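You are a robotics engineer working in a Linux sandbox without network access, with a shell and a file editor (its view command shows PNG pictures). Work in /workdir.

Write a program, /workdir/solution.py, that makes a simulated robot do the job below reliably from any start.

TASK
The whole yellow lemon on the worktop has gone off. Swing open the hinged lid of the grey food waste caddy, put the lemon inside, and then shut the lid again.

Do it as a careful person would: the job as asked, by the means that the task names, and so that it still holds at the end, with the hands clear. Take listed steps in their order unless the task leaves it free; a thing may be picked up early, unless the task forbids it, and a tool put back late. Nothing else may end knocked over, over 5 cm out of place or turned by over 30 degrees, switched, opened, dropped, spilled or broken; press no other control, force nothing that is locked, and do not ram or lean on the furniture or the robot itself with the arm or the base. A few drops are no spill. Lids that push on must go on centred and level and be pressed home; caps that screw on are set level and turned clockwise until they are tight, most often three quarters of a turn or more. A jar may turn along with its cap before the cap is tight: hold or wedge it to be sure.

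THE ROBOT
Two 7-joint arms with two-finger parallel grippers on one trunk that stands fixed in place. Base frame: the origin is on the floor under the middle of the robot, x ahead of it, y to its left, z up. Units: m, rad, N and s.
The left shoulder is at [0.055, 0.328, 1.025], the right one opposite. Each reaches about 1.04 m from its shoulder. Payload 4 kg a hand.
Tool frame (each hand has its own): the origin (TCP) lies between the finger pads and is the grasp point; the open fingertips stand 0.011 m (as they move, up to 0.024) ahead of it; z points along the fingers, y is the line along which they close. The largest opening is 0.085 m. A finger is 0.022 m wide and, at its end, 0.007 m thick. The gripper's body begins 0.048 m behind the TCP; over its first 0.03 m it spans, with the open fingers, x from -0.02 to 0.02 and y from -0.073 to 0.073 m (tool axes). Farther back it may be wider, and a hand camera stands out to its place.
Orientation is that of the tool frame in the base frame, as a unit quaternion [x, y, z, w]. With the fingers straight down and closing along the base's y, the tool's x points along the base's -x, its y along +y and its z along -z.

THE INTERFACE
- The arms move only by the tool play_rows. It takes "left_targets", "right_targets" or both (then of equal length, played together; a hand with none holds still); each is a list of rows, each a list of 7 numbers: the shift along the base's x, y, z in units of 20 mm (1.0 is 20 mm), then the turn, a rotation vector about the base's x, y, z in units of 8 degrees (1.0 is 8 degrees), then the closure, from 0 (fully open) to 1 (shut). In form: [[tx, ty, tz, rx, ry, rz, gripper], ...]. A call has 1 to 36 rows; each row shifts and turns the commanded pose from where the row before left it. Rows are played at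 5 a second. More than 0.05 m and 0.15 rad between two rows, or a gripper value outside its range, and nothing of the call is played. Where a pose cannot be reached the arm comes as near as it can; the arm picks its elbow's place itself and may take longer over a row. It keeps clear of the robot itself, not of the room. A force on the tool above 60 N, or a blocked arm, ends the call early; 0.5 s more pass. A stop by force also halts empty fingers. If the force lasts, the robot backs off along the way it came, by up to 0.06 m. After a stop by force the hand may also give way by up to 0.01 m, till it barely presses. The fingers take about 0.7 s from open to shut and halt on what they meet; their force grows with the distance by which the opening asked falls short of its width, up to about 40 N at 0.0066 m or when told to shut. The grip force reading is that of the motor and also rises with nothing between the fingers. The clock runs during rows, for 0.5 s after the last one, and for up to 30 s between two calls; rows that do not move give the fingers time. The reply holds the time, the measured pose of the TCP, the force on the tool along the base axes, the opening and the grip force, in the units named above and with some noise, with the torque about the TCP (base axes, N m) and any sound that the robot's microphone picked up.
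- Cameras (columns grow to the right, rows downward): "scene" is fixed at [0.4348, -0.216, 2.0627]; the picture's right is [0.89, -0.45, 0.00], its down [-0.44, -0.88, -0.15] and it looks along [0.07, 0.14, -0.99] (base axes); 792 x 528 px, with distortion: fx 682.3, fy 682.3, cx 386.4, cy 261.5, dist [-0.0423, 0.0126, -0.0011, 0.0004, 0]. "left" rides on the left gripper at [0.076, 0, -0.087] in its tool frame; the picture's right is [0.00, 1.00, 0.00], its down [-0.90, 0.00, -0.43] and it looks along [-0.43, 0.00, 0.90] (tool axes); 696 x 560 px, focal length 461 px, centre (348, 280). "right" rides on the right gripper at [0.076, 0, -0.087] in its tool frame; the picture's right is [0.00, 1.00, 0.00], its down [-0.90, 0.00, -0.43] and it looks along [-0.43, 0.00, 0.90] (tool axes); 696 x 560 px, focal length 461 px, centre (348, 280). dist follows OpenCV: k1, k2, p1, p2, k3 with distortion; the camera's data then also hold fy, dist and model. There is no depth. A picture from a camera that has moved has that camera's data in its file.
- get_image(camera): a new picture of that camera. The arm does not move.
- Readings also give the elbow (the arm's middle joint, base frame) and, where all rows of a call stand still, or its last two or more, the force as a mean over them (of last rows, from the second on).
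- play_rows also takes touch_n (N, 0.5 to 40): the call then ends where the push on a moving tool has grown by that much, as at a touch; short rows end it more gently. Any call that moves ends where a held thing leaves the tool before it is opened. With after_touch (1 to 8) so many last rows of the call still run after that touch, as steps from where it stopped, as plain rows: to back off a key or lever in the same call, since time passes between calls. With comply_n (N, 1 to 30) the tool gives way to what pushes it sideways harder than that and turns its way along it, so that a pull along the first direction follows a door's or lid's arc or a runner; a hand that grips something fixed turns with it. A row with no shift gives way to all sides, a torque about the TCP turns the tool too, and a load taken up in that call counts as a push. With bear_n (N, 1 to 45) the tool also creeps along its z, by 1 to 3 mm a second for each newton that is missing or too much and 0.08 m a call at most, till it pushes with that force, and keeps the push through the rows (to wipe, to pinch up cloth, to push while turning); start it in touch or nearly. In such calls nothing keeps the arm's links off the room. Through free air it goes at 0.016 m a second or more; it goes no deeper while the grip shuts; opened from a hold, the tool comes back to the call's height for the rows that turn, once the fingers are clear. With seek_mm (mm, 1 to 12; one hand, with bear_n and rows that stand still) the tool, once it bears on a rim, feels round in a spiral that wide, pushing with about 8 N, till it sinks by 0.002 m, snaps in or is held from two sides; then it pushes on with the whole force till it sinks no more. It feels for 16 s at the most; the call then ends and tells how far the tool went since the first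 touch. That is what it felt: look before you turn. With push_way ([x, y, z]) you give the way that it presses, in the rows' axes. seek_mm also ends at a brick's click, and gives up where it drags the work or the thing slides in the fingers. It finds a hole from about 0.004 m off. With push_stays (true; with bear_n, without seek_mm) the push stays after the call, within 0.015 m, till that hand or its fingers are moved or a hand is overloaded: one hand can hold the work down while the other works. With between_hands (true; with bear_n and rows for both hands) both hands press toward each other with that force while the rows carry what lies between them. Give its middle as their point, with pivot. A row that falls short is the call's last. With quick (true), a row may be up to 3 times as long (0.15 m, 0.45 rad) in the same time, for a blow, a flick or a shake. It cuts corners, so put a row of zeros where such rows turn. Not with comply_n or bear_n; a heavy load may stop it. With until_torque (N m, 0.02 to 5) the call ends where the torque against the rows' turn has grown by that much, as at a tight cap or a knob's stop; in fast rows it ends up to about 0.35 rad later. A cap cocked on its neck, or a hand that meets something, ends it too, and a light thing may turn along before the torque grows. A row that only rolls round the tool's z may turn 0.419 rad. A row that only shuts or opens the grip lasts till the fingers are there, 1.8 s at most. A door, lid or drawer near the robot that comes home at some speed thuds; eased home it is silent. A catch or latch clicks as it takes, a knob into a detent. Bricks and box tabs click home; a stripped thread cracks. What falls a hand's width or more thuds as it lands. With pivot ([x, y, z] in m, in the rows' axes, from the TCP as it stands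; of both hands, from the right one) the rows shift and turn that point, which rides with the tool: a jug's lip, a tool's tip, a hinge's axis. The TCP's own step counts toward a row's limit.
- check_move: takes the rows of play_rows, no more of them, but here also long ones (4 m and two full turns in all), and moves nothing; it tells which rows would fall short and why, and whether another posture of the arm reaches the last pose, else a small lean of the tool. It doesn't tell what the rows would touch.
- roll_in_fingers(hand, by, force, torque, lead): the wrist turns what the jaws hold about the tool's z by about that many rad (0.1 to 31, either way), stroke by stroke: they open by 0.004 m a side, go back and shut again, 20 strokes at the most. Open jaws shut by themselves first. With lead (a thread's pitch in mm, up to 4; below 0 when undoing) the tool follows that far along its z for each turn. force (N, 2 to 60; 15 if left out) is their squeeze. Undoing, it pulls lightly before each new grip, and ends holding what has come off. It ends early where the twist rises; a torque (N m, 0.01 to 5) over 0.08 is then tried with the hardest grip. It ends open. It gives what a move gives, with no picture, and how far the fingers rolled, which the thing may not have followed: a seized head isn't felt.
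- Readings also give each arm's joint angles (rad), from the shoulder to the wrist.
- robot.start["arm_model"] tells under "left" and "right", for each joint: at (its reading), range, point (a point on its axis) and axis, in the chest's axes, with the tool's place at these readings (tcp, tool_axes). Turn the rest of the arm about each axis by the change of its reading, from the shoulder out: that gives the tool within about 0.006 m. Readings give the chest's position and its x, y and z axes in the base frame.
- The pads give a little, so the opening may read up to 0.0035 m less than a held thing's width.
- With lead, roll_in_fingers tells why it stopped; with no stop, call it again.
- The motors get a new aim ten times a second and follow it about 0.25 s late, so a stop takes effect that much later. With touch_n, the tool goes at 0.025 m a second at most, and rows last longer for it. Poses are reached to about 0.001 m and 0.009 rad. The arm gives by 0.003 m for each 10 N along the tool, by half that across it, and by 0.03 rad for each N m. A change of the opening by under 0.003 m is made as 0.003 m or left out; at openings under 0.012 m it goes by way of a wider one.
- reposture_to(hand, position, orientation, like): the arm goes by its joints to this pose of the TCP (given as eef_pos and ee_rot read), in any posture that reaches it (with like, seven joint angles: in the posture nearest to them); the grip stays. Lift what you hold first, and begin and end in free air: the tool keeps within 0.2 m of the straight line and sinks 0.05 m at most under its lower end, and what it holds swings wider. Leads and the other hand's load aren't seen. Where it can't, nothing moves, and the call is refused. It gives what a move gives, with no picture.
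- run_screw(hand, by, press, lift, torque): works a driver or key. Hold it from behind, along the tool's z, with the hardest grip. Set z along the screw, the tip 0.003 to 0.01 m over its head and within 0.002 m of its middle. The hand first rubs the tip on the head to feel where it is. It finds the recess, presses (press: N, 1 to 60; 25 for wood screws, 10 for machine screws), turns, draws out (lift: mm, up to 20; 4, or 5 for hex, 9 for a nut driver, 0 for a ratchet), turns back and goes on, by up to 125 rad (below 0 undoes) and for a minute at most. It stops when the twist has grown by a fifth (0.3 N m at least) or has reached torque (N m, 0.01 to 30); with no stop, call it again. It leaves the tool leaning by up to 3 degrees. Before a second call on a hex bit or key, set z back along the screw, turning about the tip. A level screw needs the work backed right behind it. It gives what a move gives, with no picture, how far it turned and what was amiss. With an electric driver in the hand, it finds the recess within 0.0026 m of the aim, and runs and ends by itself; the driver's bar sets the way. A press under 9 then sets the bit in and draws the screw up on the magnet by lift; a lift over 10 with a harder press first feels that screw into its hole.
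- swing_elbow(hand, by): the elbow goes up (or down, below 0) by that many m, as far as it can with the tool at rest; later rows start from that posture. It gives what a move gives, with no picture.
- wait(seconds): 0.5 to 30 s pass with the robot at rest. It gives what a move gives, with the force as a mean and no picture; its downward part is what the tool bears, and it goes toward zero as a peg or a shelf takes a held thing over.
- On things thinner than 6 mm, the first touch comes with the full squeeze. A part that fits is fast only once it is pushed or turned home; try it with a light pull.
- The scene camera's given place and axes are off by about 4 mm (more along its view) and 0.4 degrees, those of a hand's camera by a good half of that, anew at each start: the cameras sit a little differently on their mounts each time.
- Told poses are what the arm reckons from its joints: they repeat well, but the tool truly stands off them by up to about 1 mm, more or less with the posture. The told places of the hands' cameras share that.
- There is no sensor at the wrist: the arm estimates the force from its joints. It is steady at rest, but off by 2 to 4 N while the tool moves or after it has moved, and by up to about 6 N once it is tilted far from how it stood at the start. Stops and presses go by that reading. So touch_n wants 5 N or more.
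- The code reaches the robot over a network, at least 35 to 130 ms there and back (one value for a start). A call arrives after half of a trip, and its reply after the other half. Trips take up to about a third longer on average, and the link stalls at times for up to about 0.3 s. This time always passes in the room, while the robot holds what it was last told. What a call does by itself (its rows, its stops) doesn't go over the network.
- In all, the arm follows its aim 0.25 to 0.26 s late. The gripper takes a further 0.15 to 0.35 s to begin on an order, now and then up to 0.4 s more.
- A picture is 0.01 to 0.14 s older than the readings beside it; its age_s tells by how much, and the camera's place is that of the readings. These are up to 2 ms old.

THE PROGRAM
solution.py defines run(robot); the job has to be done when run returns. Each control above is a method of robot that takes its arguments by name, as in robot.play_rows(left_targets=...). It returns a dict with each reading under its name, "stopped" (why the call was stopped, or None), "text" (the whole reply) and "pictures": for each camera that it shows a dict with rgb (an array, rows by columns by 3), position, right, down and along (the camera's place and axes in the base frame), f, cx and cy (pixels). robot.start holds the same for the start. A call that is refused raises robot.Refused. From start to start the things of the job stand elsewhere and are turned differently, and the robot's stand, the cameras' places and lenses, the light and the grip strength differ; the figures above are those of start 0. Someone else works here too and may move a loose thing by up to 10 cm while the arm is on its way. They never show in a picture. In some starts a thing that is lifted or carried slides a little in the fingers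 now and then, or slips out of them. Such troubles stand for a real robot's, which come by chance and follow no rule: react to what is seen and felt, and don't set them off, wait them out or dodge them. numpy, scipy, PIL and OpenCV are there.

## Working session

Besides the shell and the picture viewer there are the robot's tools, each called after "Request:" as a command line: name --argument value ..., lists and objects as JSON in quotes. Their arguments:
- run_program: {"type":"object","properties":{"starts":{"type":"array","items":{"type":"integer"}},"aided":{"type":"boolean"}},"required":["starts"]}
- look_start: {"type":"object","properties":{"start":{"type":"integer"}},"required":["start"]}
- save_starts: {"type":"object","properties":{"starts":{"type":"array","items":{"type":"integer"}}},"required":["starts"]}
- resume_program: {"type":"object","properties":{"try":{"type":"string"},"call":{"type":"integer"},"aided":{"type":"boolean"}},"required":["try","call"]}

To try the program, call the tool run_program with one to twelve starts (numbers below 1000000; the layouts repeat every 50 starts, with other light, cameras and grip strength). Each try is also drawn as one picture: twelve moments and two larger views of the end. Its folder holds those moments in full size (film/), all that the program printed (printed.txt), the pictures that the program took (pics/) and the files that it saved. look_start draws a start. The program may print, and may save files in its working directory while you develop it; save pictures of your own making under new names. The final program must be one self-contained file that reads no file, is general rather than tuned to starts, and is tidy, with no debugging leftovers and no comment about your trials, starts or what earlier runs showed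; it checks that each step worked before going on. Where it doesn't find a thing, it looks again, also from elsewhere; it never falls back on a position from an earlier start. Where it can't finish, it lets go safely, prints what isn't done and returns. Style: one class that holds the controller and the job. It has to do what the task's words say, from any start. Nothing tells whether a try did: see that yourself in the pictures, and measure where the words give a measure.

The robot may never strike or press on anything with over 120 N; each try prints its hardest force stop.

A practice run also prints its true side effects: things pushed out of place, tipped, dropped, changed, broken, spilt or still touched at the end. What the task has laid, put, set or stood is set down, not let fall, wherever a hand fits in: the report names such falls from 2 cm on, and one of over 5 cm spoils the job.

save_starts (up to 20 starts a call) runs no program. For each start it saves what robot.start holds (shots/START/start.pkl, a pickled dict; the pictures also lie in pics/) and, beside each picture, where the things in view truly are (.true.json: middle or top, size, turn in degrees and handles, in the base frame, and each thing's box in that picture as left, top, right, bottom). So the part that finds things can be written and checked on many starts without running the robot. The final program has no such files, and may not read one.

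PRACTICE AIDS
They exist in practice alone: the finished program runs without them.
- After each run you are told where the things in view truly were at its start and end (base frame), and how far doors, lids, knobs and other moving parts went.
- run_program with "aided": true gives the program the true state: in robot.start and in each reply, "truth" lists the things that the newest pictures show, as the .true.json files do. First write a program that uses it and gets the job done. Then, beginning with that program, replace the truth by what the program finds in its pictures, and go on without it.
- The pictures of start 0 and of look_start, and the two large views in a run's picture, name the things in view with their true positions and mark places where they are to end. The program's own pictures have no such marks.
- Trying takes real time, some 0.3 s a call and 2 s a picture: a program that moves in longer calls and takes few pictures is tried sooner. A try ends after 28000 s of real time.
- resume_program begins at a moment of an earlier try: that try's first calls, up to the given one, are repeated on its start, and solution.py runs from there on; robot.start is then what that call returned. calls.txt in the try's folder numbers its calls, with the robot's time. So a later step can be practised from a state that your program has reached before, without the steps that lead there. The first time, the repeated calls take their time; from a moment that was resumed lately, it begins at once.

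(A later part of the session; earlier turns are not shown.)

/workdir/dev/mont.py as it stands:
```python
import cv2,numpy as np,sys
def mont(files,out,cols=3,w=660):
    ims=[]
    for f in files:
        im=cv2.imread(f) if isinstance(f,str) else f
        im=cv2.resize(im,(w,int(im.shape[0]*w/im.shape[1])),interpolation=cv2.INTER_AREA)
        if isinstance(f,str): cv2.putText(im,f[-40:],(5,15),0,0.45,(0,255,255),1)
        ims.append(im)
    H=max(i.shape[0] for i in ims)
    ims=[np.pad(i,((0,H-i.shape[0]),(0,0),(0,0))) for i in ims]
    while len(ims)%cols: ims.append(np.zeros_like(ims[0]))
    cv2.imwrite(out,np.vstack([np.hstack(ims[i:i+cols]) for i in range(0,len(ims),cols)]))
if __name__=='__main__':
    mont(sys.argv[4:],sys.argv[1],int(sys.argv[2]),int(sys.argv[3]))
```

View /workdir/dev/m0.png

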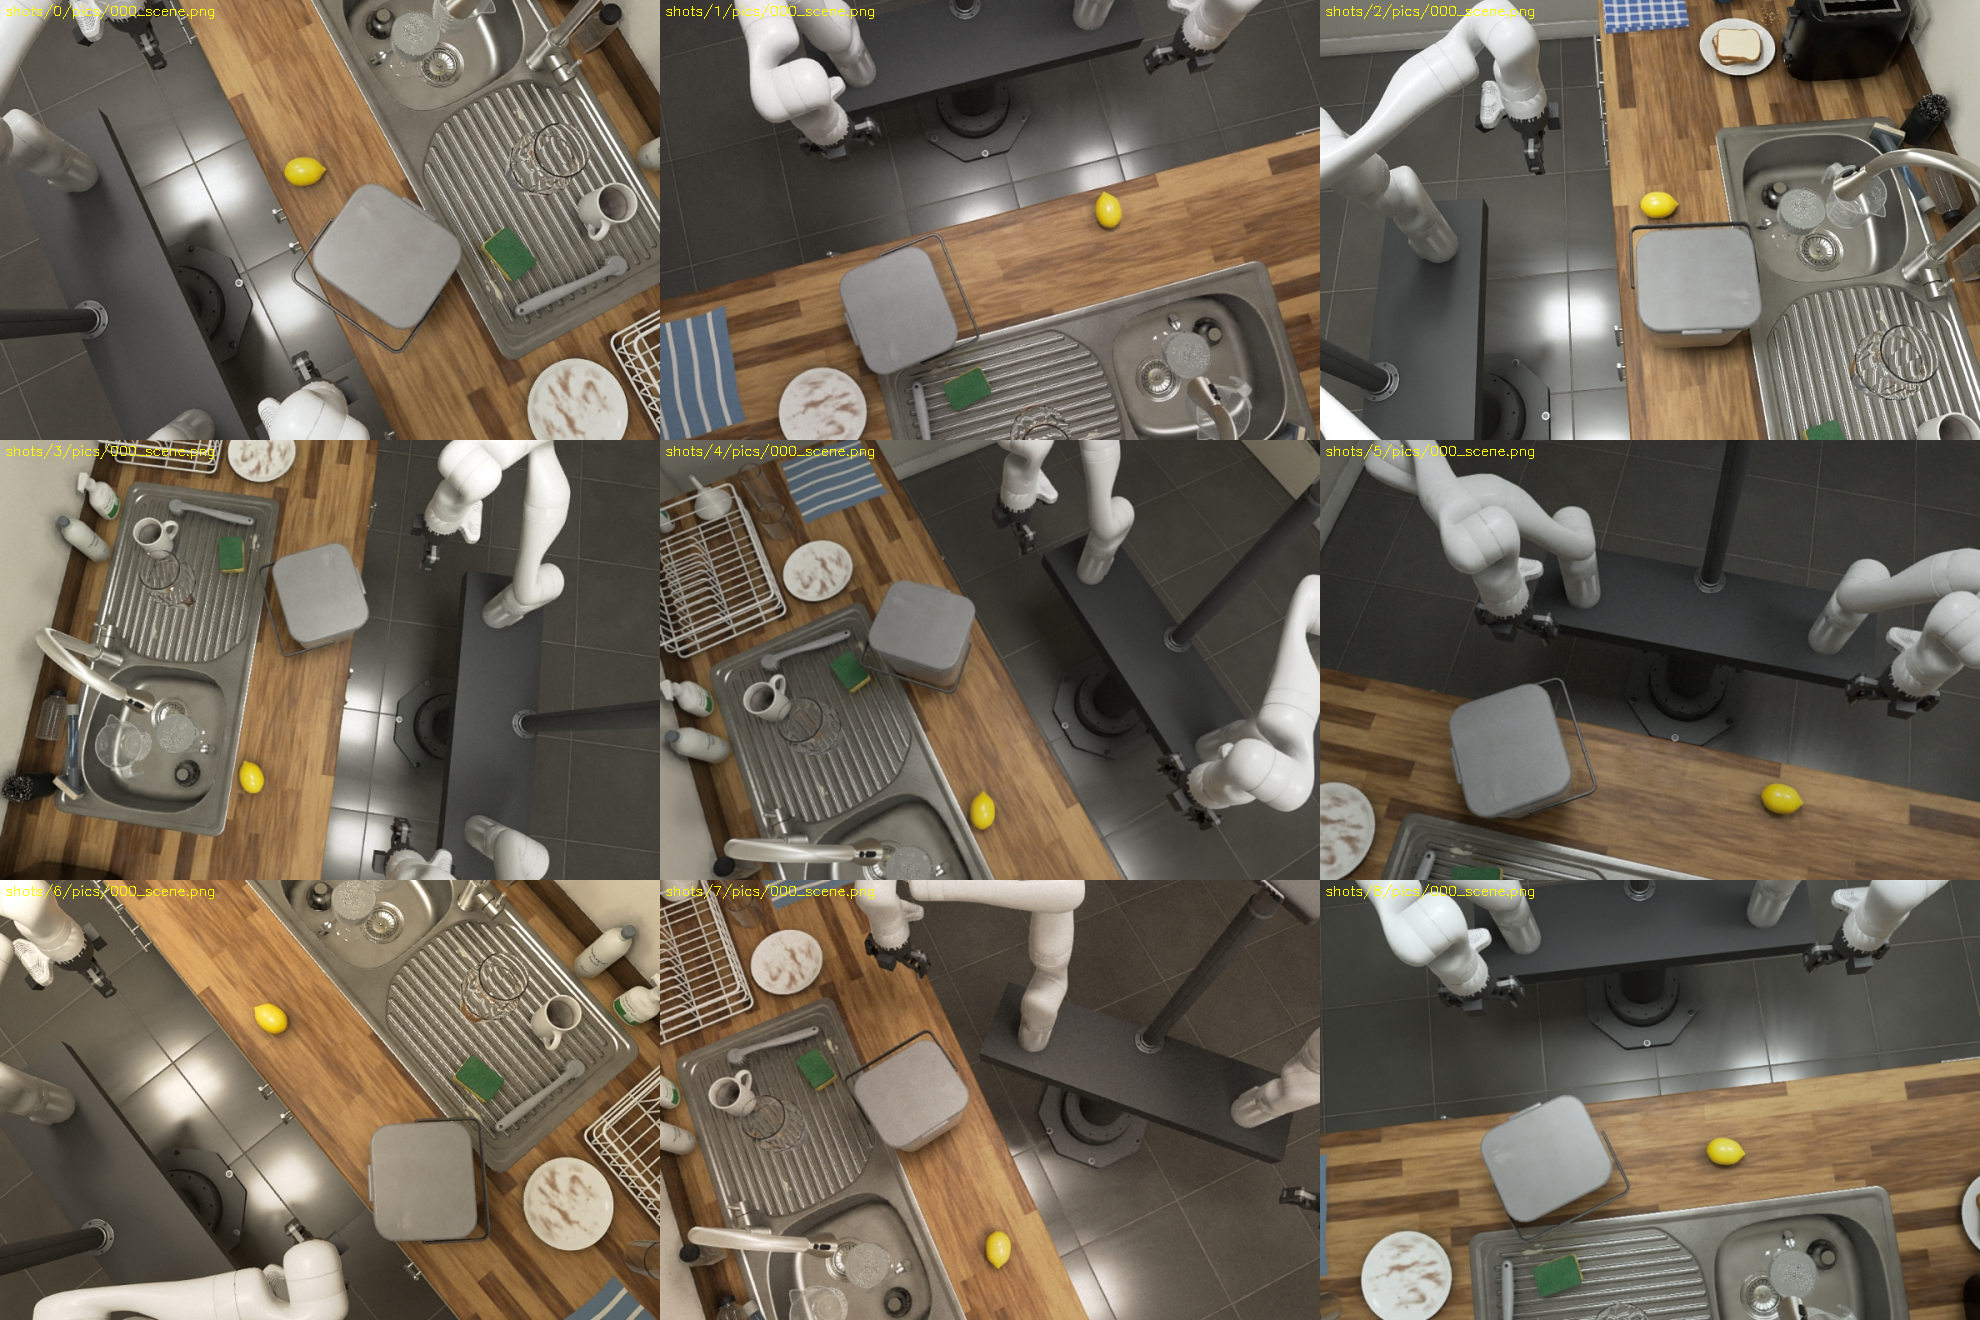

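```bash
cd /workdir && cat > dev/zoom.py <<'E'
import json,cv2,numpy as np,sys
sys.path.insert(0,'dev')
from mont import mont
ims=[]
for s in map(int,sys.argv[1:]):
    t={x['name']:x for x in json.load(open(f'shots/{s}/pics/000_scene.true.json'))['things']}
    b=t['food waste caddy lid']['box']
    im=cv2.imread(f'shots/{s}/pics/000_scene.png')
    c=((b[0]+b[2])//2,(b[1]+b[3])//2)
    r=int(max(b[2]-b[0],b[3]-b[1])*0.8)
    im=cv2.getRectSubPix(im,(2*r,2*r),c)
    im=cv2.resize(im,(500,500),interpolation=cv2.INTER_CUBIC)
    cv2.putText(im,str(s),(5,20),0,0.7,(0,255,255),2)
    ims.append(im)
mont(ims,'dev/z.png',4,500)
E
python3 dev/zoom.py 0 2 4 7 9 10 13 22 23 26 27 28
```

```text
(no output)
```

View /workdir/dev/z.png

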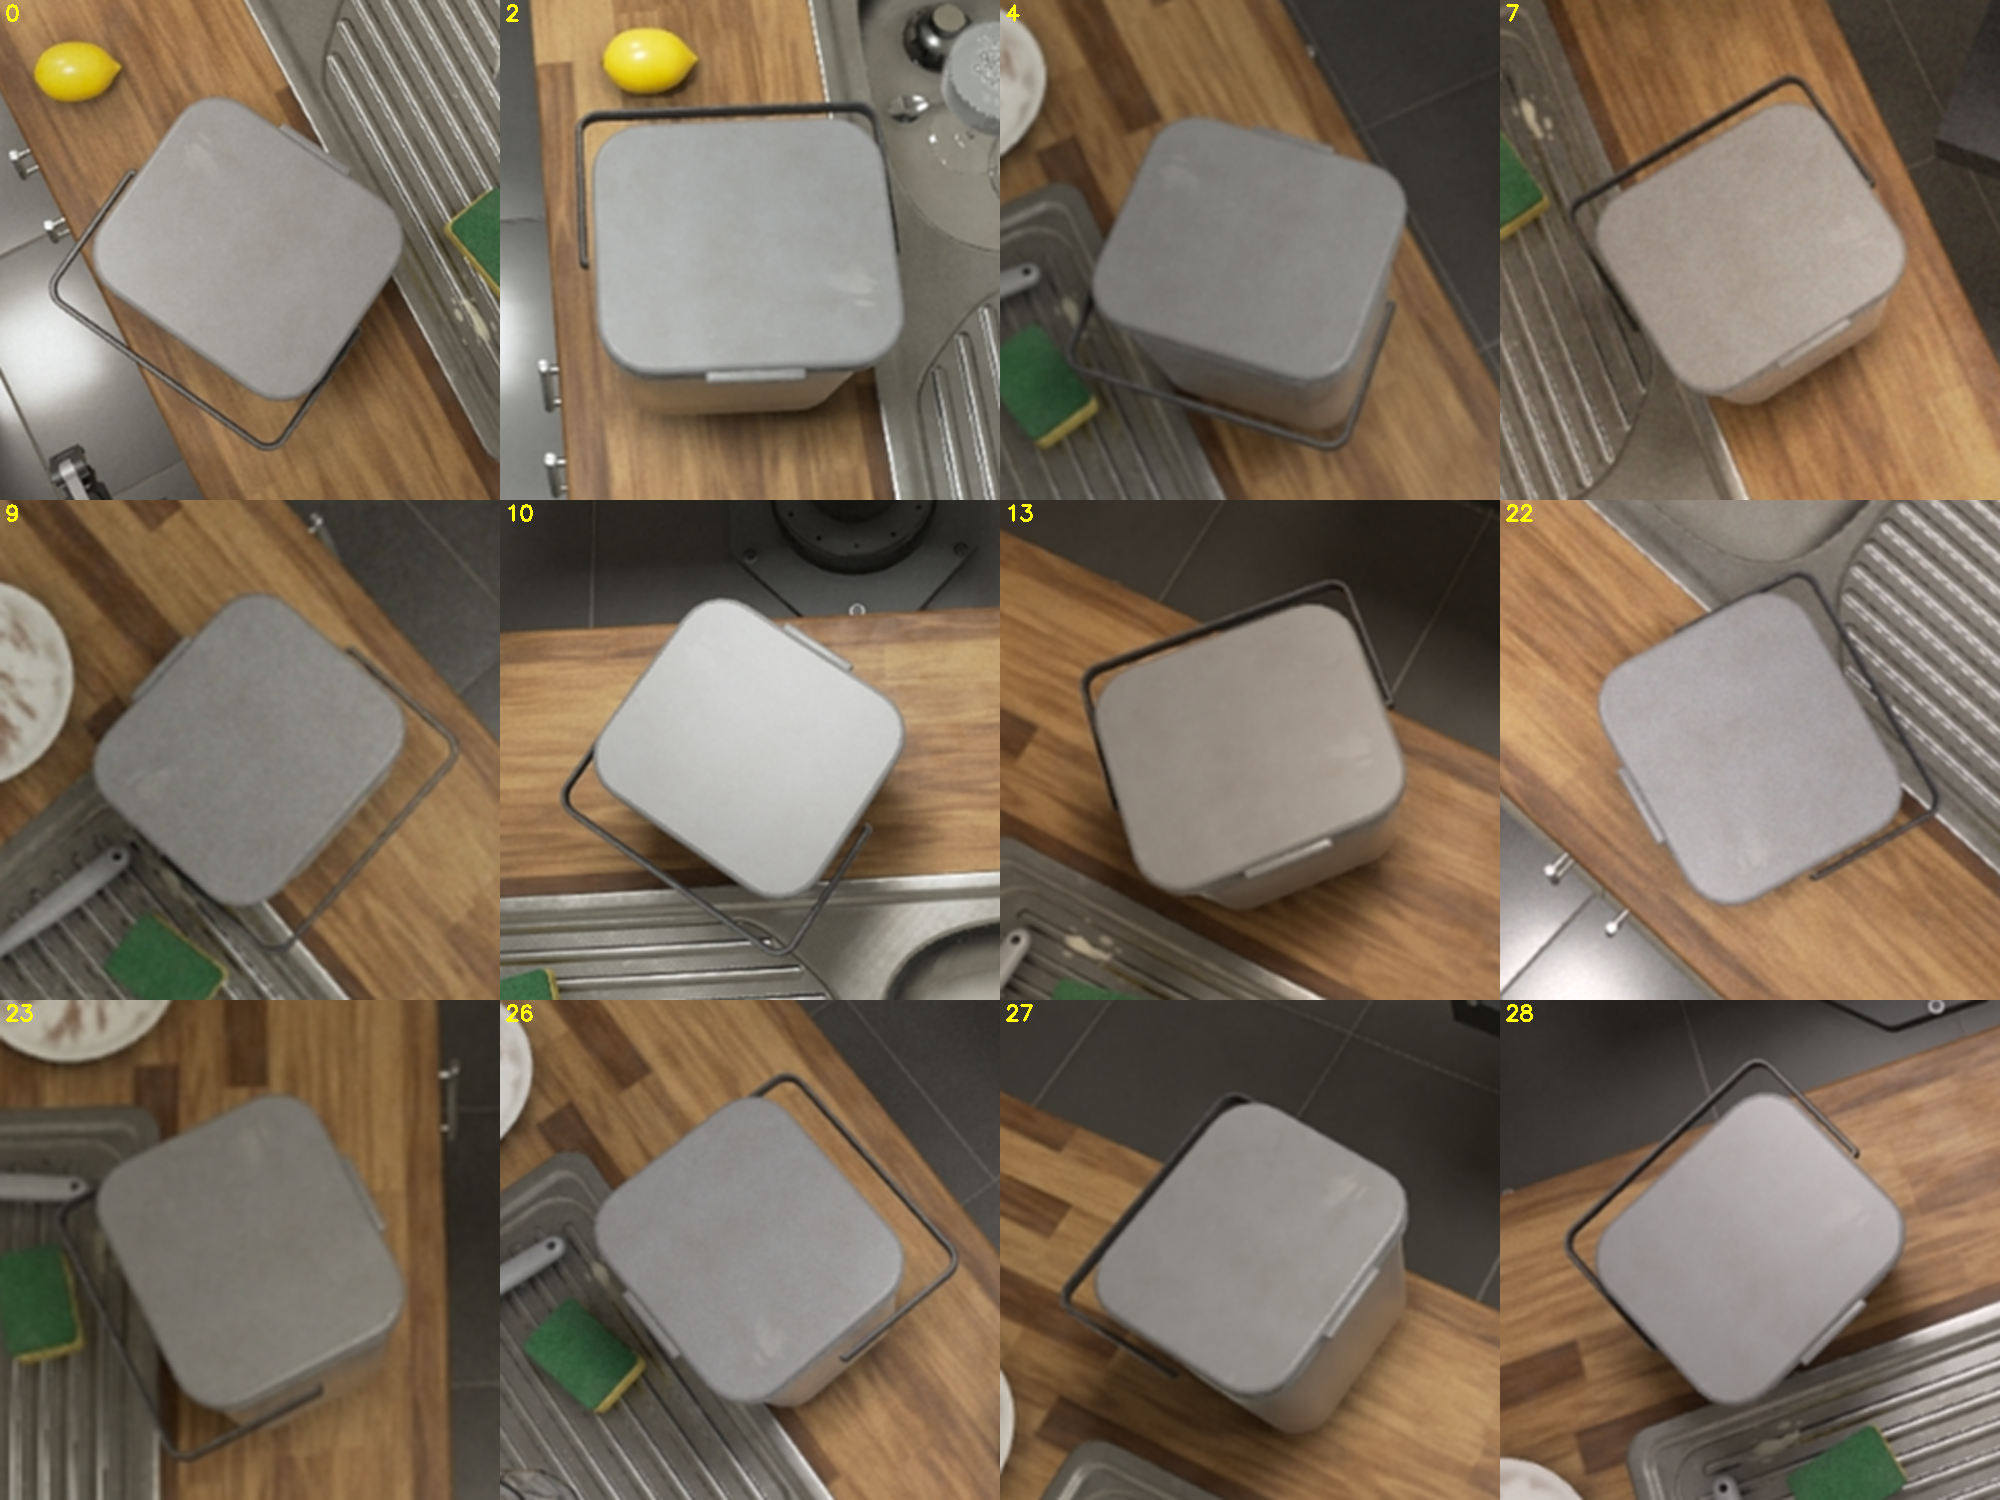

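```bash
cd /workdir && cat > dev/base.py <<'E'
import numpy as np, cv2, pickle
from scipy.spatial.transform import Rotation as Rot
np.set_printoptions(precision=4,suppress=True,linewidth=160)
def unit(v):
    v=np.asarray(v,float); return v/np.linalg.norm(v)
def frame(z,x):
    z=unit(z); x=unit(np.asarray(x,float)-z*np.dot(x,z)); return np.column_stack([x,np.cross(z,x),z])
UP=np.array([0,0,1.])
class B:
    def __init__(s,robot):
        s.r=robot; s.st=robot.start; s.grip={'left':0.,'right':0.}; s.n=0
        s.truth={t['name']:t for t in (robot.start.get('truth') or [])} if not isinstance(robot.start.get('truth'),dict) else robot.start['truth']
    def pose(s,h): return np.array(s.st[h+'_eef_pos']),Rot.from_quat(s.st[h+'_ee_rot']).as_matrix()
    def upd(s,r):
        s.st={**s.st,**r}
        if r.get('truth'):
            for t in r['truth']: s.truth[t['name']]=t
        return r
    def rows(s,h,poses,g=None,step=0.03,turn=0.12):
        p,R=s.pose(h); rows=[]
        if g is not None: s.grip[h]=g
        for q,Q in poses:
            if Q is None: Q=R
            d=np.asarray(q)-p; w=Rot.from_matrix(Q@R.T).as_rotvec()
            n=max(1,int(np.ceil(max(np.linalg.norm(d)/step,np.linalg.norm(w)/turn))))
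            rows+=[[*(d/n/0.02),*(w/n/np.radians(8)),s.grip[h]]]*n
            p,R=np.asarray(q),Q
        return [[float(x) for x in r] for r in rows]
    def path(s,h,poses,g=None,step=0.03,turn=0.12,**kw):
        rows=s.rows(h,poses,g,step,turn)
        for i in range(0,len(rows),36):
            r=s.upd(s.r.play_rows(**{h+'_targets':rows[i:i+36]},**kw))
            if r['stopped']: print('STOP',r['stopped']); break
        p,R=s.pose(h)
        Q=poses[-1][1]
        print(h,'at',p,'err',p-poses[-1][0],'rot err %.3f'%(0 if Q is None else Rot.from_matrix(Q@R.T).magnitude()),'F',s.st[h+'_wrist_force'],'w',s.st[h+'_gripper_width'],'t',s.st['time_s'], 'q',s.st[h+'_joint angles'])
        return r
    def move(s,h,p,R=None,**kw): return s.path(h,[(np.asarray(p,float),R)],**kw)
    def pic(s,c):
        r=s.upd(s.r.get_image(camera=c)); return r['pictures'][c]
    def look(s,h,eye,target,up=UP):
        a=unit(np.asarray(target)-eye); 
        right=unit(np.cross(a,up)); down=np.cross(a,right)
        C=np.column_stack([right,down,a]); T=np.column_stack([[0,1,0],[-.902,0,-.4317],[-.4317,0,.902]])
        R=Rot.from_matrix(C@T.T).as_matrix()
        return np.asarray(eye)-R@np.array([.076,0,-.087]),R
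E
cat dev/base.py > solution.py; cat >> solution.py <<'E'
def run(robot):
    b=B(robot)
    print([m for m in dir(robot) if not m.startswith('_')])
    print(robot.start.get('truth'))
    c=np.array(b.truth['food waste caddy']['centre'])
    f=unit(np.array(b.truth['food waste caddy lid']['handles'][0])-b.truth['food waste caddy lid']['pivot']); f[2]=0; f=unit(f)
    tab=np.array(b.truth['food waste caddy lid']['handles'][0])
    # front view, tool level
    R=frame(-f,UP)
    r=b.move('right',tab+f*0.2+UP*0.1,frame(-f-UP,UP-f))
    print(r['text']); print(r.keys(), r['pictures'].keys())
    b.pic('right')
    b.move('right',tab+f*0.12-UP*0.05,R); b.pic('right'); b.pic('scene')
    p,R=b.look('right',tab+f*0.2-UP*0.01,tab); b.move('right',p,R); b.pic('right')
    s=np.cross(UP,f)
    if s[0]>0: s=-s
    b.move('right',tab+f*0.15+s*0.2-UP*0.03,frame(-f-s,UP)); b.pic('right')
    p,R=b.look('right',tab+s*0.25-UP*0.0,tab-f*0.03); b.move('right',p,R); b.pic('right')
    p,R=b.look('right',c*[1,1,0]+UP*1.09+s*0.33,c*[1,1,0]+UP*1.05); b.move('right',p,R); b.pic('right')
    print(robot.check_move(right_targets=[[30,0,0,0,0,0,0]]))
E
```

```text
(no output)
```

Request:
run_program --starts '[2]' --aided true

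```text
start 2: the program ran to its end; ended at 7 s after 14 calls; force stops 0; side effects: none; picture: runs/004_start2/film.png
truly, at the start (base frame, m): food waste caddy lid middle [0.649, 0.057, 1.095], turned to -0.0 degrees (shut 0.0, open 108.0); lemon middle [0.606, 0.3, 0.928]; food waste caddy middle [0.649, 0.058, 0.994], turned -3.0 degrees; food waste caddy handle middle [0.654, 0.152, 1.053], turned to -94.0 degrees (shut -94.0, open 94.0)
truly, at the end (base frame, m): food waste caddy lid middle [0.649, 0.057, 1.095], turned to -0.0 degrees (shut 0.0, open 108.0); lemon middle [0.606, 0.3, 0.928]; food waste caddy middle [0.649, 0.058, 0.994], turned -3.0 degrees; food waste caddy handle middle [0.654, 0.152, 1.053], turned to -94.0 degrees (shut -94.0, open 94.0)
truly, parts that move: food waste caddy lid turns from 0 (shut) to 108 (open) degrees: -0 at the start, -0 to -0 on the way, -0 at the end; food waste caddy handle turns from -94 (shut) to 94 (open) degrees: -94 at the start, -94 to -94 on the way, -94 at the end
ext', 'time_s', 'left_eef_pos', 'left_ee_rot', 'left_wrist_force', 'left_ft_torque', 'left_gripper_width', 'left_grasp_force', 'left_joint angles', 'left_elbow', 'right_eef_pos', 'right_ee_rot', 'right_wrist_force', 'right_ft_torque', 'right_gripper_width', 'right_grasp_force', 'right_joint angles', 'right_elbow', 'right hand out of reach, approached as far as the arm can', "right joints allow a turn about the tool's z of", 'chest position', 'chest axes', 'truth', 'pictures']) dict_keys([])
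right at [ 0.4602 -0.3042  1.1477] err [-0.1777 -0.1414  0.1047] rot err 1.604 F [0.9, -1.8, 1.1] w 0.0851 t 2.8 q [-2.611, -0.564, -1.792, 1.166, -0.698, 2.054, -3.061]
right at [ 0.4602 -0.3045  1.1467] err [-0.1794 -0.1743  0.0891] rot err 1.964 F [1.0, -1.6, 2.8] w 0.0851 t 3.8 q [-2.616, -0.564, -1.794, 1.173, -0.703, 2.053, -3.056]
right at [ 0.4591 -0.3033  1.1447] err [ 0.0225 -0.1207  0.0817] rot err 2.061 F [-0.1, 1.3, 2.3] w 0.0851 t 4.7 q [-2.616, -0.56, -1.791, 1.192, -0.716, 2.047, -3.061]
right at [ 0.4594 -0.2973  1.141 ] err [-0.0459 -0.2747  0.079 ] rot err 2.565 F [0.9, -2.3, 2.7] w 0.0851 t 5.5 q [-2.608, -0.567, -1.751, 1.234, -0.77, 2.049, -3.058]
right at [ 0.4583 -0.2887  1.138 ] err [ 0.0323 -0.3581  0.0922] rot err 2.560 F [2.2, -0.6, 1.2] w 0.0851 t 6.4 q [-2.585, -0.574, -1.7, 1.285, -0.824, 2.051, -3.061]
{'stopped': None, 'text': 'right hand would fall short: row 1 (row 1: joint 6, 7 at its end (1 is at the shoulder); short by 0.591 m and 0.0 rad; no clear posture reaches the last pose from here)', 'right hand would fall short': 'row 1 (row 1: joint 6, 7 at its end (1 is at the shoulder); short by 0.591 m and 0.0 rad; no clear posture reaches the last pose from here)', 'truth': [{'name': 'food waste caddy lid', 'centre': [0.649, 0.057, 1.095], 'handles': [[0.644, -0.043, 1.093]], 'moves': 'turns', 'axis': [-1.0, 0.05, 0.0], 'pivot': [0.654, 0.153, 1.089], 'now': -0.0, 'shut_open': [0.0, 108.0]}, {'name': 'lemon', 'centre': [0.606, 0.3, 0.928], 'corners': [[0.653, 0.298, 0.929], [0.61, 0.329, 0.926], [0.568, 0.302, 0.928], [0.598, 0.272, 0.93]], 'top_z': 0.957}, {'name': 'food waste caddy', 'centre': [0.649, 0.058, 0.994], 'size': [0.216, 0.19, 0.188], 'yaw': -3.0, 'tilt': 0, 'foot_top_z': [0.9, 1.088]}, {'name': 'food waste caddy handle', 'centre':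 [0.654, 0.152, 1.053], 'handles': [[0.655, 0.185, 1.051]], 'moves': 'turns', 'axis': [1.0, -0.05, 0.0], 'pivot': [0.649, 0.058, 1.06], 'now': -94.0, 'shut_open': [-94.0, 94.0]}], 'pictures': {}}
```

```bash
cd /workdir && ls -R runs/004_start2 | head -50; cut -c1-900 runs/004_start2/printed.txt | head -40; cat runs/004_start2/calls.txt | cut -c1-200
```

```text
runs/004_start2:
calls.txt
film
film.png
pics
printed.txt
solution.py

runs/004_start2/film:
00_0s.png
01_0s.png
02_0s.png
03_3s.png
04_3s.png
05_3s.png
06_3s.png
07_3s.png
08_3s.png
09_7s.png
10_7s.png
11_7s.png

runs/004_start2/pics:
000_left.json
000_left.png
000_right.json
000_right.png
000_scene.json
000_scene.png
002_right.json
002_right.png
004_right.json
004_right.png
005_scene.json
005_scene.png
007_right.json
007_right.png
009_right.json
009_right.png
011_right.json
011_right.png
013_right.json
013_right.png
['Refused', 'start']
[{'name': 'food waste caddy lid', 'centre': [0.649, 0.057, 1.095], 'handles': [[0.644, -0.043, 1.093]], 'moves': 'turns', 'axis': [-1.0, 0.05, 0.0], 'pivot': [0.654, 0.153, 1.089], 'now': -0.0, 'shut_open': [0.0, 108.0]}, {'name': 'lemon', 'centre': [0.606, 0.3, 0.928], 'corners': [[0.653, 0.298, 0.929], [0.61, 0.329, 0.926], [0.568, 0.302, 0.928], [0.598, 0.272, 0.93]], 'top_z': 0.957}, {'name': 'food waste caddy', 'centre': [0.649, 0.058, 0.994], 'size': [0.216, 0.19, 0.188], 'yaw': -3.0, 'tilt': 0, 'foot_top_z': [0.9, 1.088]}, {'name': 'food waste caddy handle', 'centre': [0.654, 0.152, 1.053], 'handles': [[0.655, 0.185, 1.051]], 'moves': 'turns', 'axis': [1.0, -0.05, 0.0], 'pivot': [0.649, 0.058, 1.06], 'now': -94.0, 'shut_open': [-94.0, 94.0]}]
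right at [ 0.4591 -0.3051  1.1487] err [-0.1747 -0.0624 -0.0443] rot err 1.178 F [0.6, -0.9, 1.8] w 0.0851 t 1.8 q [-2.613, -0.56, -1.792, 1.166, -0.695, 2.056, -3.061]
time_s: 1.8
left_eef_pos: [0.3739, 0.3351, 1.1296]
left_ee_rot: [0.0, 1.0, 0.0, 0.001]
left_wrist_force: [1.4, -0.1, 0.0]
left_ft_torque: [0.03, 0.24, -0.06]
left_gripper_width: 0.0851
left_grasp_force: 0.1
left_joint angles: [-1.909, -0.375, -1.339, 1.569, -0.367, 1.656, -2.587]
left_elbow: [0.1031, 0.1759, 1.414]
right_eef_pos: [0.4591, -0.3051, 1.1487]
right_ee_rot: [0.251, 0.958, 0.103, -0.097]
right_wrist_force: [0.6, -0.9, 1.8]
right_ft_torque: [-0.09, -0.15, 0.02]
right_gripper_width: 0.0851
right_grasp_force: 0.1
right_joint angles: [-2.613, -0.56, -1.792, 1.166, -0.695, 2.056, -3.061]
right_elbow: [0.2509, -0.203, 1.3782]
right hand out of reach, approached as far as the arm can: row 6 (row 6: joint 6, 7 at its end (1 is at the shoulder); short by 0.02 m and 0.122 rad)
right joints allow a turn about the tool's z of: [0.0, -6.283]
chest position: [-0.0, 0.0, 1.0248]
chest axes: [[1.0, 0.0, 0.0], [0.0, 1.0, 0.0], [0.0, 0.0, 1.0]]
dict_keys(['stopped', 'text', 'time_s', 'left_eef_pos', 'left_ee_rot', 'left_wrist_force', 'left_ft_torque', 'left_gripper_width', 'left_grasp_force', 'left_joint angles', 'left_elbow', 'right_eef_pos', 'right_ee_rot', 'right_wrist_force', 'right_ft_torque', 'right_gripper_width', 'right_grasp_force', 'right_joint angles', 'right_elbow', 'right hand out of reach, approached as far as the arm can', "right joints allow a turn about the tool's z of", 'chest position', 'chest axes', 'truth', 'pictures']) dict_keys([])
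right at [ 0.4602 -0.3042  1.1477] err [-0.1777 -0.1414  0.1047] rot err 1.604 F [0.9, -1.8, 1.1] w 0.0851 t 2.8 q [-2.611, -0.564, -1.792, 1.166, -0.698, 2.054, -3.061]
right at [ 0.4602 -0.3045  1.1467] err [-0.1794 -0.1743  0.0891] rot err 1.964 F [1.0, -1.6, 2.8] w 0.0851 t 3.8 q [-2.616, -0.564, -1.794, 1.173, -0.703, 2.053, -3.056]
right at [ 0.4591 -0.3033  1.1447] err [ 0.0225 -0.1207  0.0817] rot err 2.061 F [-0.1, 1.3, 2.3] w 0.0851 t 4.7 q [-2.616, -0.56, -1.791, 1.192, -0.716, 2.047, -3.061]
right at [ 0.4594 -0.2973  1.141 ] err [-0.0459 -0.2747  0.079 ] rot err 2.565 F [0.9, -2.3, 2.7] w 0.0851 t 5.5 q [-2.608, -0.567, -1.751, 1.234, -0.77, 2.049, -3.058]
right at [ 0.4583 -0.2887  1.138 ] err [ 0.0323 -0.3581  0.0922] rot err 2.560 F [2.2, -0.6, 1.2] w 0.0851 t 6.4 q [-2.585, -0.574, -1.7, 1.285, -0.824, 2.051, -3.061]
{'stopped': None, 'text': 'right hand would fall short: row 1 (row 1: joint 6, 7 at its end (1 is at the shoulder); short by 0.591 m and 0.0 rad; no clear posture reaches the last pose from here)', 'right hand would fall short': 'row 1 (row 1: joint 6, 7 at its end (1 is at the shoulder); short by 0.591 m and 0.0 rad; no clear posture reaches the last pose from here)', 'truth': [{'name': 'food waste caddy lid', 'centre': [0.649, 0.057, 1.095], 'handles': [[0.644, -0.043, 1.093]], 'moves': 'turns', 'axis': [-1.0, 0.05, 0.0], 'pivot': [0.654, 0.153, 1.089], 'now': -0.0, 'shut_open': [0.0, 108.0]}, {'name': 'lemon', 'centre': [0.606, 0.3, 0.928], 'corners': [[0.653, 0.298, 0.929], [0.61, 0.329, 0.926], [0.568, 0.302, 0.928], [0.598, 0.272, 0.93]], 'top_z': 0.957}, {'name': 'food waste caddy', 'centre': [0.649, 0.058, 0.994], 'size': [0.216, 0.19, 0.188], 'yaw': -3.0, 'tilt': 0, 'foot_top_z'
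1 1.8 s play_rows
2 1.9 s get_image
3 2.8 s play_rows
4 2.9 s get_image
5 3.0 s get_image
6 3.8 s play_rows
7 3.9 s get_image
8 4.7 s play_rows
9 4.7 s get_image
10 5.5 s play_rows
11 5.6 s get_image
12 6.4 s play_rows
13 6.5 s get_image
14 6.6 s check_move
```

View /workdir/runs/004_start2/film.png

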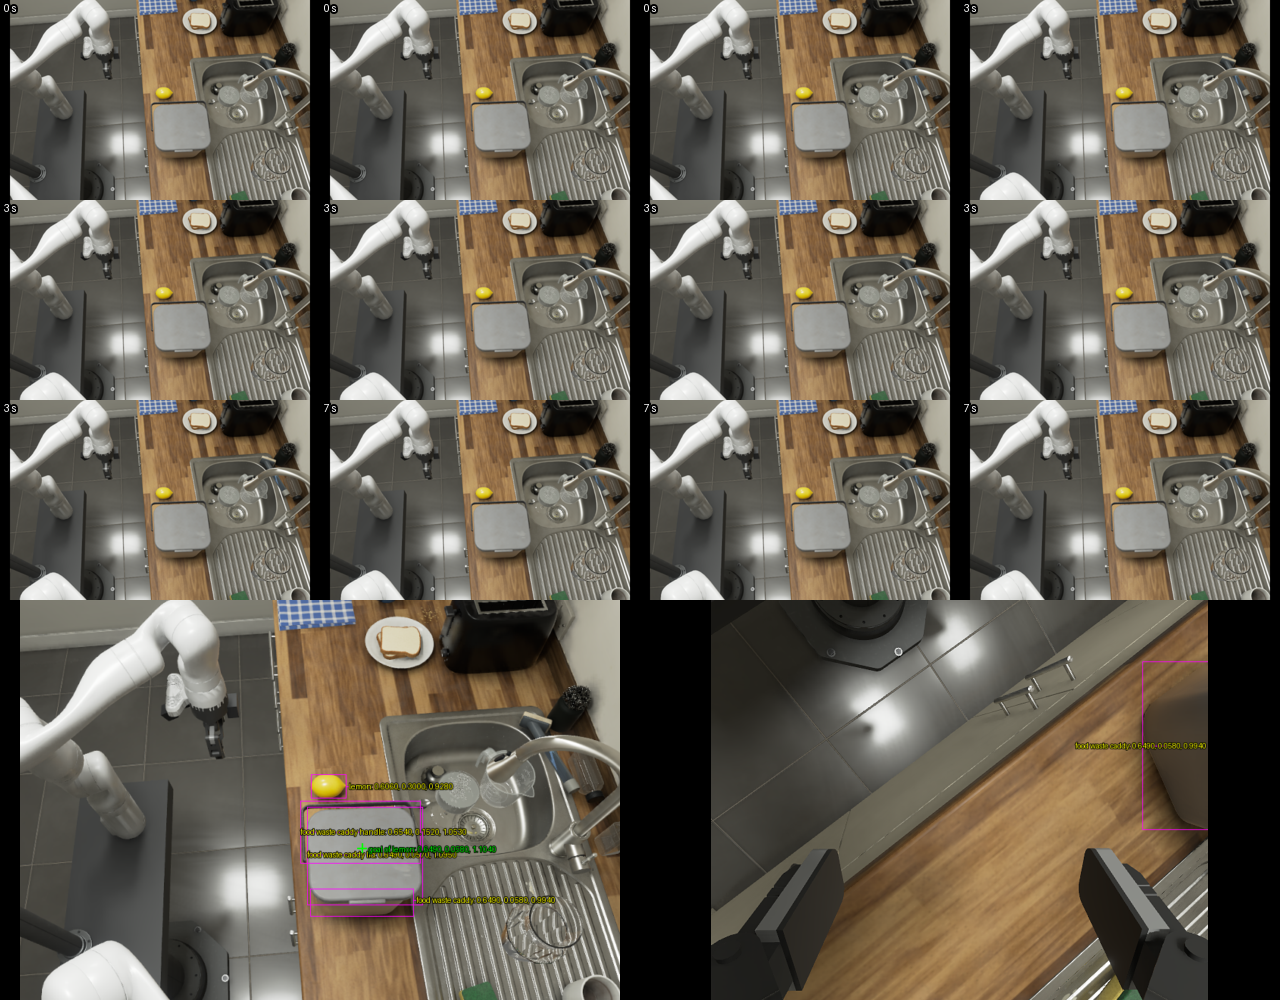

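```bash
cd /workdir && cat >> dev/base.py <<'E'

class Kin:
    def __init__(s,m,chest=(0,0,1.025)):
        s.at=np.array(m['at']); s.lo,s.hi=np.array(m['range']).T
        s.pt=np.array(m['point'])+chest; s.ax=np.array([unit(a) for a in m['axis']])
        s.tcp=np.array(m['tcp'])+chest; s.R0=Rot.from_matrix(np.array(m['tool_axes']).T).as_matrix()
        s.K=np.array([[[0,-a[2],a[1]],[a[2],0,-a[0]],[-a[1],a[0],0]] for a in s.ax]); s.K2=s.K@s.K
    def fk(s,q):
        q=np.atleast_2d(q); n=len(q); R=np.tile(np.eye(3),(n,1,1)); t=np.zeros((n,3)); P=[];A=[]
        for i in range(7):
            P.append(R@s.pt[i]+t); A.append(R@s.ax[i])
            d=(q[:,i]-s.at[i])[:,None,None]
            R=R@(np.eye(3)+np.sin(d)*s.K[i]+(1-np.cos(d))*s.K2[i]); t=P[-1]-R@s.pt[i]
        return R@s.tcp+t,R@s.R0,np.stack(P,1),np.stack(A,1)
    def ik(s,p,R,q,it=40,margin=0.05):
        q=np.array(np.atleast_2d(q))
        for _ in range(it):
            x,Q,P,A=s.fk(q)
            e=np.hstack([p-x,0.3*Rot.from_matrix(R@Q.transpose(0,2,1)).as_rotvec()])
            J=np.concatenate([np.cross(A,x[:,None]-P),0.3*A],2).transpose(0,2,1)
            dq=(J.transpose(0,2,1)@np.linalg.solve(J@J.transpose(0,2,1)+4e-4*np.eye(6),e[...,None]))[...,0]
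            dq/=np.maximum(1,np.abs(dq).max(1,keepdims=True)/0.5)
            q=np.clip(q+dq,s.lo+margin,s.hi-margin)
        return q,np.linalg.norm(e,axis=1)
    def best(s,p,R,q0,n=200):
        rng=np.random.default_rng(0)
        q,e=s.ik(p,R,rng.uniform(s.lo,s.hi,(n,7)))
        q=q[e<1e-3]
        if not len(q): return None
        P=s.fk(q)[2]
        marg=np.minimum(q-s.lo,s.hi-q)
        cost=-3*P[:,3,2]+ (np.maximum(0,0.7-marg)**2).sum(1)*2+0.03*np.abs(q-q0).sum(1)
        return q[cost.argmin()]
def go(b,h,p,R):
    k=Kin(b.r.start['arm_model'][h]) if not hasattr(b,'kin') else b.kin[h]
    q=k.best(p,R,np.array(b.st[h+'_joint angles']))
    if q is None: print('no ik',p); return
    try:
        r=b.upd(b.r.reposture_to(hand=h,position=[float(x) for x in p],orientation=[float(x) for x in Rot.from_matrix(R).as_quat()],like=[float(x) for x in q]))
        print('go',h,q,'->',r[h+'_joint angles'],b.pose(h)[0]-p,r['stopped'],r['time_s'])
    except b.r.Refused as e: print('refused',e)
E
python3 - <<'E'
import sys; sys.path.insert(0,'/workdir/dev')
from base import *
for s in range(30):
    d=pickle.load(open(f'/workdir/shots/{s}/start.pkl','rb'))
    print(s,d['left_joint angles'],d['right_joint angles'])
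d=pickle.load(open('/workdir/shots/2/start.pkl','rb'))
for h in ('left','right'):
    k=Kin(d['arm_model'][h])
    x,R,P,A=k.fk(np.zeros(7)); print(x,R,P,A,sep='\n')
x,R,P,A=k.fk([-2.613, -0.56, -1.792, 1.166, -0.695, 2.056, -3.061]); print(x,Rot.from_matrix(R).as_quat(),P[0,3])
E
```

```text
0 [-1.899, -0.354, -1.36, 1.567, -0.347, 1.646, -2.615] [1.82, -0.483, 1.225, 1.621, 0.456, 1.684, 2.56]
1 [-1.878, -0.304, -1.407, 1.567, -0.3, 1.621, -2.679] [1.41, -0.127, 1.297, 1.621, 0.124, 1.553, 3.025]
2 [-1.909, -0.375, -1.339, 1.569, -0.367, 1.656, -2.587] [-1.915, -0.384, -1.332, 1.567, -0.375, 1.66, -2.574]
3 [1.943, -0.623, 1.131, 1.62, 0.571, 1.782, 2.379] [2.007, -0.7, 1.073, 1.618, 0.627, 1.841, 2.281]
4 [-1.899, -0.354, -1.358, 1.569, -0.347, 1.644, -2.615] [1.819, -0.482, 1.223, 1.62, 0.456, 1.684, 2.56]
5 [1.941, -0.625, 1.131, 1.62, 0.571, 1.782, 2.377] [2.007, -0.698, 1.075, 1.618, 0.628, 1.841, 2.283]
6 [-1.894, -0.342, -1.368, 1.567, -0.339, 1.641, -2.63] [-1.881, -0.312, -1.396, 1.569, -0.311, 1.627, -2.665]
7 [-1.878, -0.307, -1.401, 1.569, -0.304, 1.625, -2.676] [-1.651, 0.082, -0.426, 1.513, 0.035, 1.552, -1.915]
8 [-1.899, -0.353, -1.356, 1.567, -0.347, 1.644, -2.615] [1.82, -0.483, 1.223, 1.621, 0.456, 1.682, 2.56]
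9 [-1.908, -0.37, -1.342, 1.567, -0.361, 1.655, -2.594] [-0.84, 0.08, 0.419, 1.513, -0.031, 1.555, -1.885]
10 [1.902, -0.581, 1.162, 1.62, 0.536, 1.749, 2.433] [2.039, -0.733, 1.047, 1.62, 0.653, 1.874, 2.236]
11 [-1.883, -0.318, -1.393, 1.569, -0.314, 1.628, -2.662] [1.391, 0.365, 1.936, 1.623, -0.34, 1.649, -2.602]
12 [-1.203, 0.483, -1.812, 1.567, 0.469, 1.682, 2.562] [1.826, -0.489, 1.22, 1.621, 0.459, 1.689, 2.552]
13 [-1.897, -0.353, -1.36, 1.567, -0.347, 1.646, -2.615] [1.82, -0.483, 1.223, 1.621, 0.456, 1.684, 2.56]
14 [-1.864, -0.272, -1.436, 1.567, -0.271, 1.609, -2.719] [0.682, 0.435, 1.161, 1.257, -0.4, 1.689, -2.749]
15 [-1.899, -0.354, -1.36, 1.567, -0.347, 1.644, -2.615] [1.82, -0.483, 1.223, 1.62, 0.456, 1.684, 2.56]
16 [1.763, -0.419, 1.26, 1.621, 0.4, 1.649, 2.642] [-1.227, 0.442, -1.775, 1.569, 0.433, 1.66, 2.615]
17 [1.765, -0.419, 1.258, 1.62, 0.4, 1.649, 2.642] [-1.227, 0.442, -1.773, 1.567, 0.431, 1.66, 2.616]
18 [-1.899, -0.354, -1.358, 1.569, -0.347, 1.644, -2.615] [1.82, -0.483, 1.225, 1.621, 0.456, 1.684, 2.56]
19 [-1.203, 0.482, -1.812, 1.567, 0.471, 1.682, 2.56] [1.826, -0.489, 1.218, 1.621, 0.461, 1.688, 2.553]
20 [-1.203, 0.482, -1.81, 1.567, 0.471, 1.682, 2.56] [1.826, -0.49, 1.218, 1.62, 0.459, 1.688, 2.552]
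21 [1.765, -0.419, 1.26, 1.62, 0.4, 1.649, 2.642] [-1.227, 0.44, -1.775, 1.567, 0.433, 1.66, 2.615]
22 [-1.901, -0.358, -1.353, 1.567, -0.351, 1.648, -2.611] [-1.916, -0.386, -1.332, 1.569, -0.377, 1.662, -2.574]
23 [-1.899, -0.354, -1.358, 1.569, -0.347, 1.644, -2.615] [1.817, -0.483, 1.223, 1.62, 0.456, 1.684, 2.56]
24 [-1.899, -0.354, -1.356, 1.567, -0.349, 1.644, -2.618] [1.82, -0.482, 1.225, 1.621, 0.454, 1.682, 2.559]
25 [-1.203, 0.482, -1.812, 1.567, 0.469, 1.684, 2.562] [1.826, -0.489, 1.22, 1.62, 0.461, 1.688, 2.552]
26 [-1.899, -0.354, -1.358, 1.567, -0.347, 1.646, -2.615] [1.819, -0.482, 1.225, 1.62, 0.454, 1.684, 2.562]
27 [-1.203, 0.482, -1.812, 1.567, 0.469, 1.684, 2.56] [1.827, -0.489, 1.22, 1.621, 0.461, 1.688, 2.553]
28 [-1.899, -0.354, -1.36, 1.569, -0.347, 1.644, -2.615] [1.82, -0.482, 1.223, 1.621, 0.456, 1.684, 2.56]
29 [-1.899, -0.354, -1.358, 1.569, -0.347, 1.646, -2.615] [1.82, -0.483, 1.223, 1.621, 0.456, 1.682, 2.559]
[[0.0598 0.3285 2.0696]]
[[[-1.      0.0002 -0.0001]
  [-0.0002 -1.     -0.    ]
  [-0.0001 -0.      1.    ]]]
[[[0.06   0.33   0.8966]
  [0.06   0.3354 1.025 ]
  [0.06   0.3418 1.2354]
  [0.06   0.3353 1.4457]
  [0.06   0.329  1.6543]
  [0.0599 0.3288 1.7601]
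  [0.0598 0.3286 1.9276]]]
[[[ 0.      0.     -1.    ]
  [-0.      1.      0.    ]
  [-0.0001  0.      1.    ]
  [-0.0001  1.     -0.    ]
  [-0.0001  0.      1.    ]
  [-0.0002  1.     -0.    ]
  [-0.0001 -0.      1.    ]]]
[[ 0.0599 -0.3286  2.0697]]
[[[-1.     -0.     -0.0001]
  [ 0.     -1.     -0.0001]
  [-0.0001 -0.0001  1.    ]]]
[[[ 0.06   -0.33    0.8966]
  [ 0.06   -0.3354  1.025 ]
  [ 0.06   -0.3417  1.2354]
  [ 0.06   -0.3354  1.4458]
  [ 0.0599 -0.329   1.6542]
  [ 0.0599 -0.3288  1.7602]
  [ 0.0599 -0.3287  1.9277]]]
[[[ 0.      0.      1.    ]
  [-0.0001  1.      0.    ]
  [ 0.0001 -0.     -1.    ]
  [-0.      1.      0.    ]
  [ 0.0001  0.0001 -1.    ]
  [ 0.      1.      0.    ]
  [ 0.0001  0.0001 -1.    ]]]
[[ 0.4588 -0.3057  1.1492]] [[ 0.2513  0.9574  0.1037 -0.0973]] [ 0.2509 -0.2033  1.3782]
```

```bash
cd /workdir && cat dev/base.py > solution.py; cat >> solution.py <<'E'
def run(robot):
    b=B(robot)
    c=np.array(b.truth['food waste caddy']['centre'])
    f=unit(np.array(b.truth['food waste caddy lid']['handles'][0])-b.truth['food waste caddy lid']['pivot']); f[2]=0; f=unit(f)
    tab=np.array(b.truth['food waste caddy lid']['handles'][0])
    b.move('right',b.pose('right')[0]+UP*0.1)
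    go(b,'right',tab+f*0.16+UP*0.1,frame(-f-UP*0.5,UP))
    b.pic('right')
    R=frame(-f,UP)
    b.move('right',tab+f*0.1-UP*0.02,R); b.pic('right'); b.pic('scene')
    p,R=b.look('right',tab+f*0.17-UP*0.01,tab); b.move('right',p,R); b.pic('right')
    s=np.cross(UP,f)
    if s[0]>0: s=-s
    p,R=b.look('right',tab+f*0.17+s*0.17-UP*0.01,tab); b.move('right',p,R); b.pic('right')
    p,R=b.look('right',tab+s*0.24+f*0.01-UP*0.0,tab-f*0.0); b.move('right',p,R); b.pic('right')
    p,R=b.look('right',c*[1,1,0]+UP*1.09+s*0.29,c*[1,1,0]+UP*1.07); b.move('right',p,R); b.pic('right')
    b.pic('scene')
E
```

```text
(no output)
```

Request:
run_program --starts '[2]' --aided true

```text
start 2: the program ran to its end; ended at 23 s after 15 calls; force stops 0; side effects: none; picture: runs/005_start2/film.png
truly, at the start (base frame, m): food waste caddy lid middle [0.649, 0.057, 1.095], turned to -0.0 degrees (shut 0.0, open 108.0); lemon middle [0.606, 0.3, 0.928]; food waste caddy middle [0.649, 0.058, 0.994], turned -3.0 degrees; food waste caddy handle middle [0.654, 0.152, 1.053], turned to -94.0 degrees (shut -94.0, open 94.0)
truly, at the end (base frame, m): food waste caddy lid middle [0.649, 0.057, 1.095], turned to -0.0 degrees (shut 0.0, open 108.0); lemon middle [0.606, 0.3, 0.928]; food waste caddy middle [0.649, 0.058, 0.994], turned -3.0 degrees; food waste caddy handle middle [0.654, 0.152, 1.053], turned to -94.0 degrees (shut -94.0, open 94.0); sponge middle [0.875, -0.24, 0.914]; cut glass carafe middle [0.994, -0.11, 0.994], turned -82.0 degrees
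truly, parts that move: food waste caddy lid turns from 0 (shut) to 108 (open) degrees: -0 at the start, -0 to -0 on the way, -0 at the end; food waste caddy handle turns from -94 (shut) to 94 (open) degrees: -94 at the start, -94 to -94 on the way, -94 at the end
right at [ 0.3733 -0.3352  1.2293] err [-0.0005  0.0003 -0.0001] rot err 0.000 F [0.9, -0.4, 2.3] w 0.0851 t 1.4 q [-2.042, -0.333, -1.398, 1.213, -0.354, 1.962, -2.628]
go right [-0.5863  0.8176 -0.8609  0.9208 -0.515   1.4855  1.488 ] -> [-0.583, 0.82, -0.866, 0.913, -0.506, 1.489, 1.478] [0.0005 0.0004 0.    ] None 14.0
right at [ 0.638  -0.1432  1.0738] err [-0.0009 -0.0003  0.0008] rot err 0.007 F [1.8, 0.8, 1.5] w 0.0851 t 15.7 q [-0.679, 1.197, -1.037, 1.33, -0.733, 1.117, 2.002]
STOP stopped in row 5 (right hand): the arm was blocked; the commanded pose is now the measured one
right at [ 0.644  -0.1149  1.0725] err [ 0.0029 -0.0149  0.0139] rot err 0.102 F [1.6, 0.3, 0.2] w 0.0851 t 17.6 q [-0.621, 1.515, -1.187, 1.323, -0.853, 1.131, 2.267]
STOP stopped in row 2 (right hand): the arm was blocked; the commanded pose is now the measured one
right at [ 0.6367 -0.1167  1.0746] err [0.0877 0.012  0.0179] rot err 0.717 F [2.1, 0.2, 1.5] w 0.0851 t 18.6 q [-0.667, 1.525, -1.213, 1.424, -0.892, 1.042, 2.361]
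STOP stopped in row 1 (right hand): the arm was blocked (forearm on something outside); the commanded pose is now the measured one
right at [ 0.64   -0.1293  1.0933] err [ 0.1249 -0.0875  0.0313] rot err 1.434 F [1.2, -0.9, 1.6] w 0.0851 t 21.9 q [-0.67, 1.932, -1.916, 1.421, 0.103, 0.789, 1.676]
STOP stopped in row 2 (right hand): the arm was blocked; the commanded pose is now the measured one
right at [ 0.6287 -0.117   1.0966] err [ 0.1606 -0.1842  0.0452] rot err 1.392 F [1.0, -0.6, 1.3] w 0.0851 t 23.0 q [-0.702, 1.96, -1.906, 1.573, 0.127, 0.597, 1.7]
```

```bash
cd /workdir && ls runs/005_start2/pics/*.png; python3 dev/mont.py dev/m0.png 3 660 runs/005_start2/pics/00[3-9]*.png runs/005_start2/pics/01*.png
```

```text
runs/005_start2/pics/000_left.png
runs/005_start2/pics/000_right.png
runs/005_start2/pics/000_scene.png
runs/005_start2/pics/004_right.png
runs/005_start2/pics/006_right.png
runs/005_start2/pics/007_scene.png
runs/005_start2/pics/009_right.png
runs/005_start2/pics/011_right.png
runs/005_start2/pics/014_right.png
runs/005_start2/pics/016_right.png
runs/005_start2/pics/017_scene.png
```

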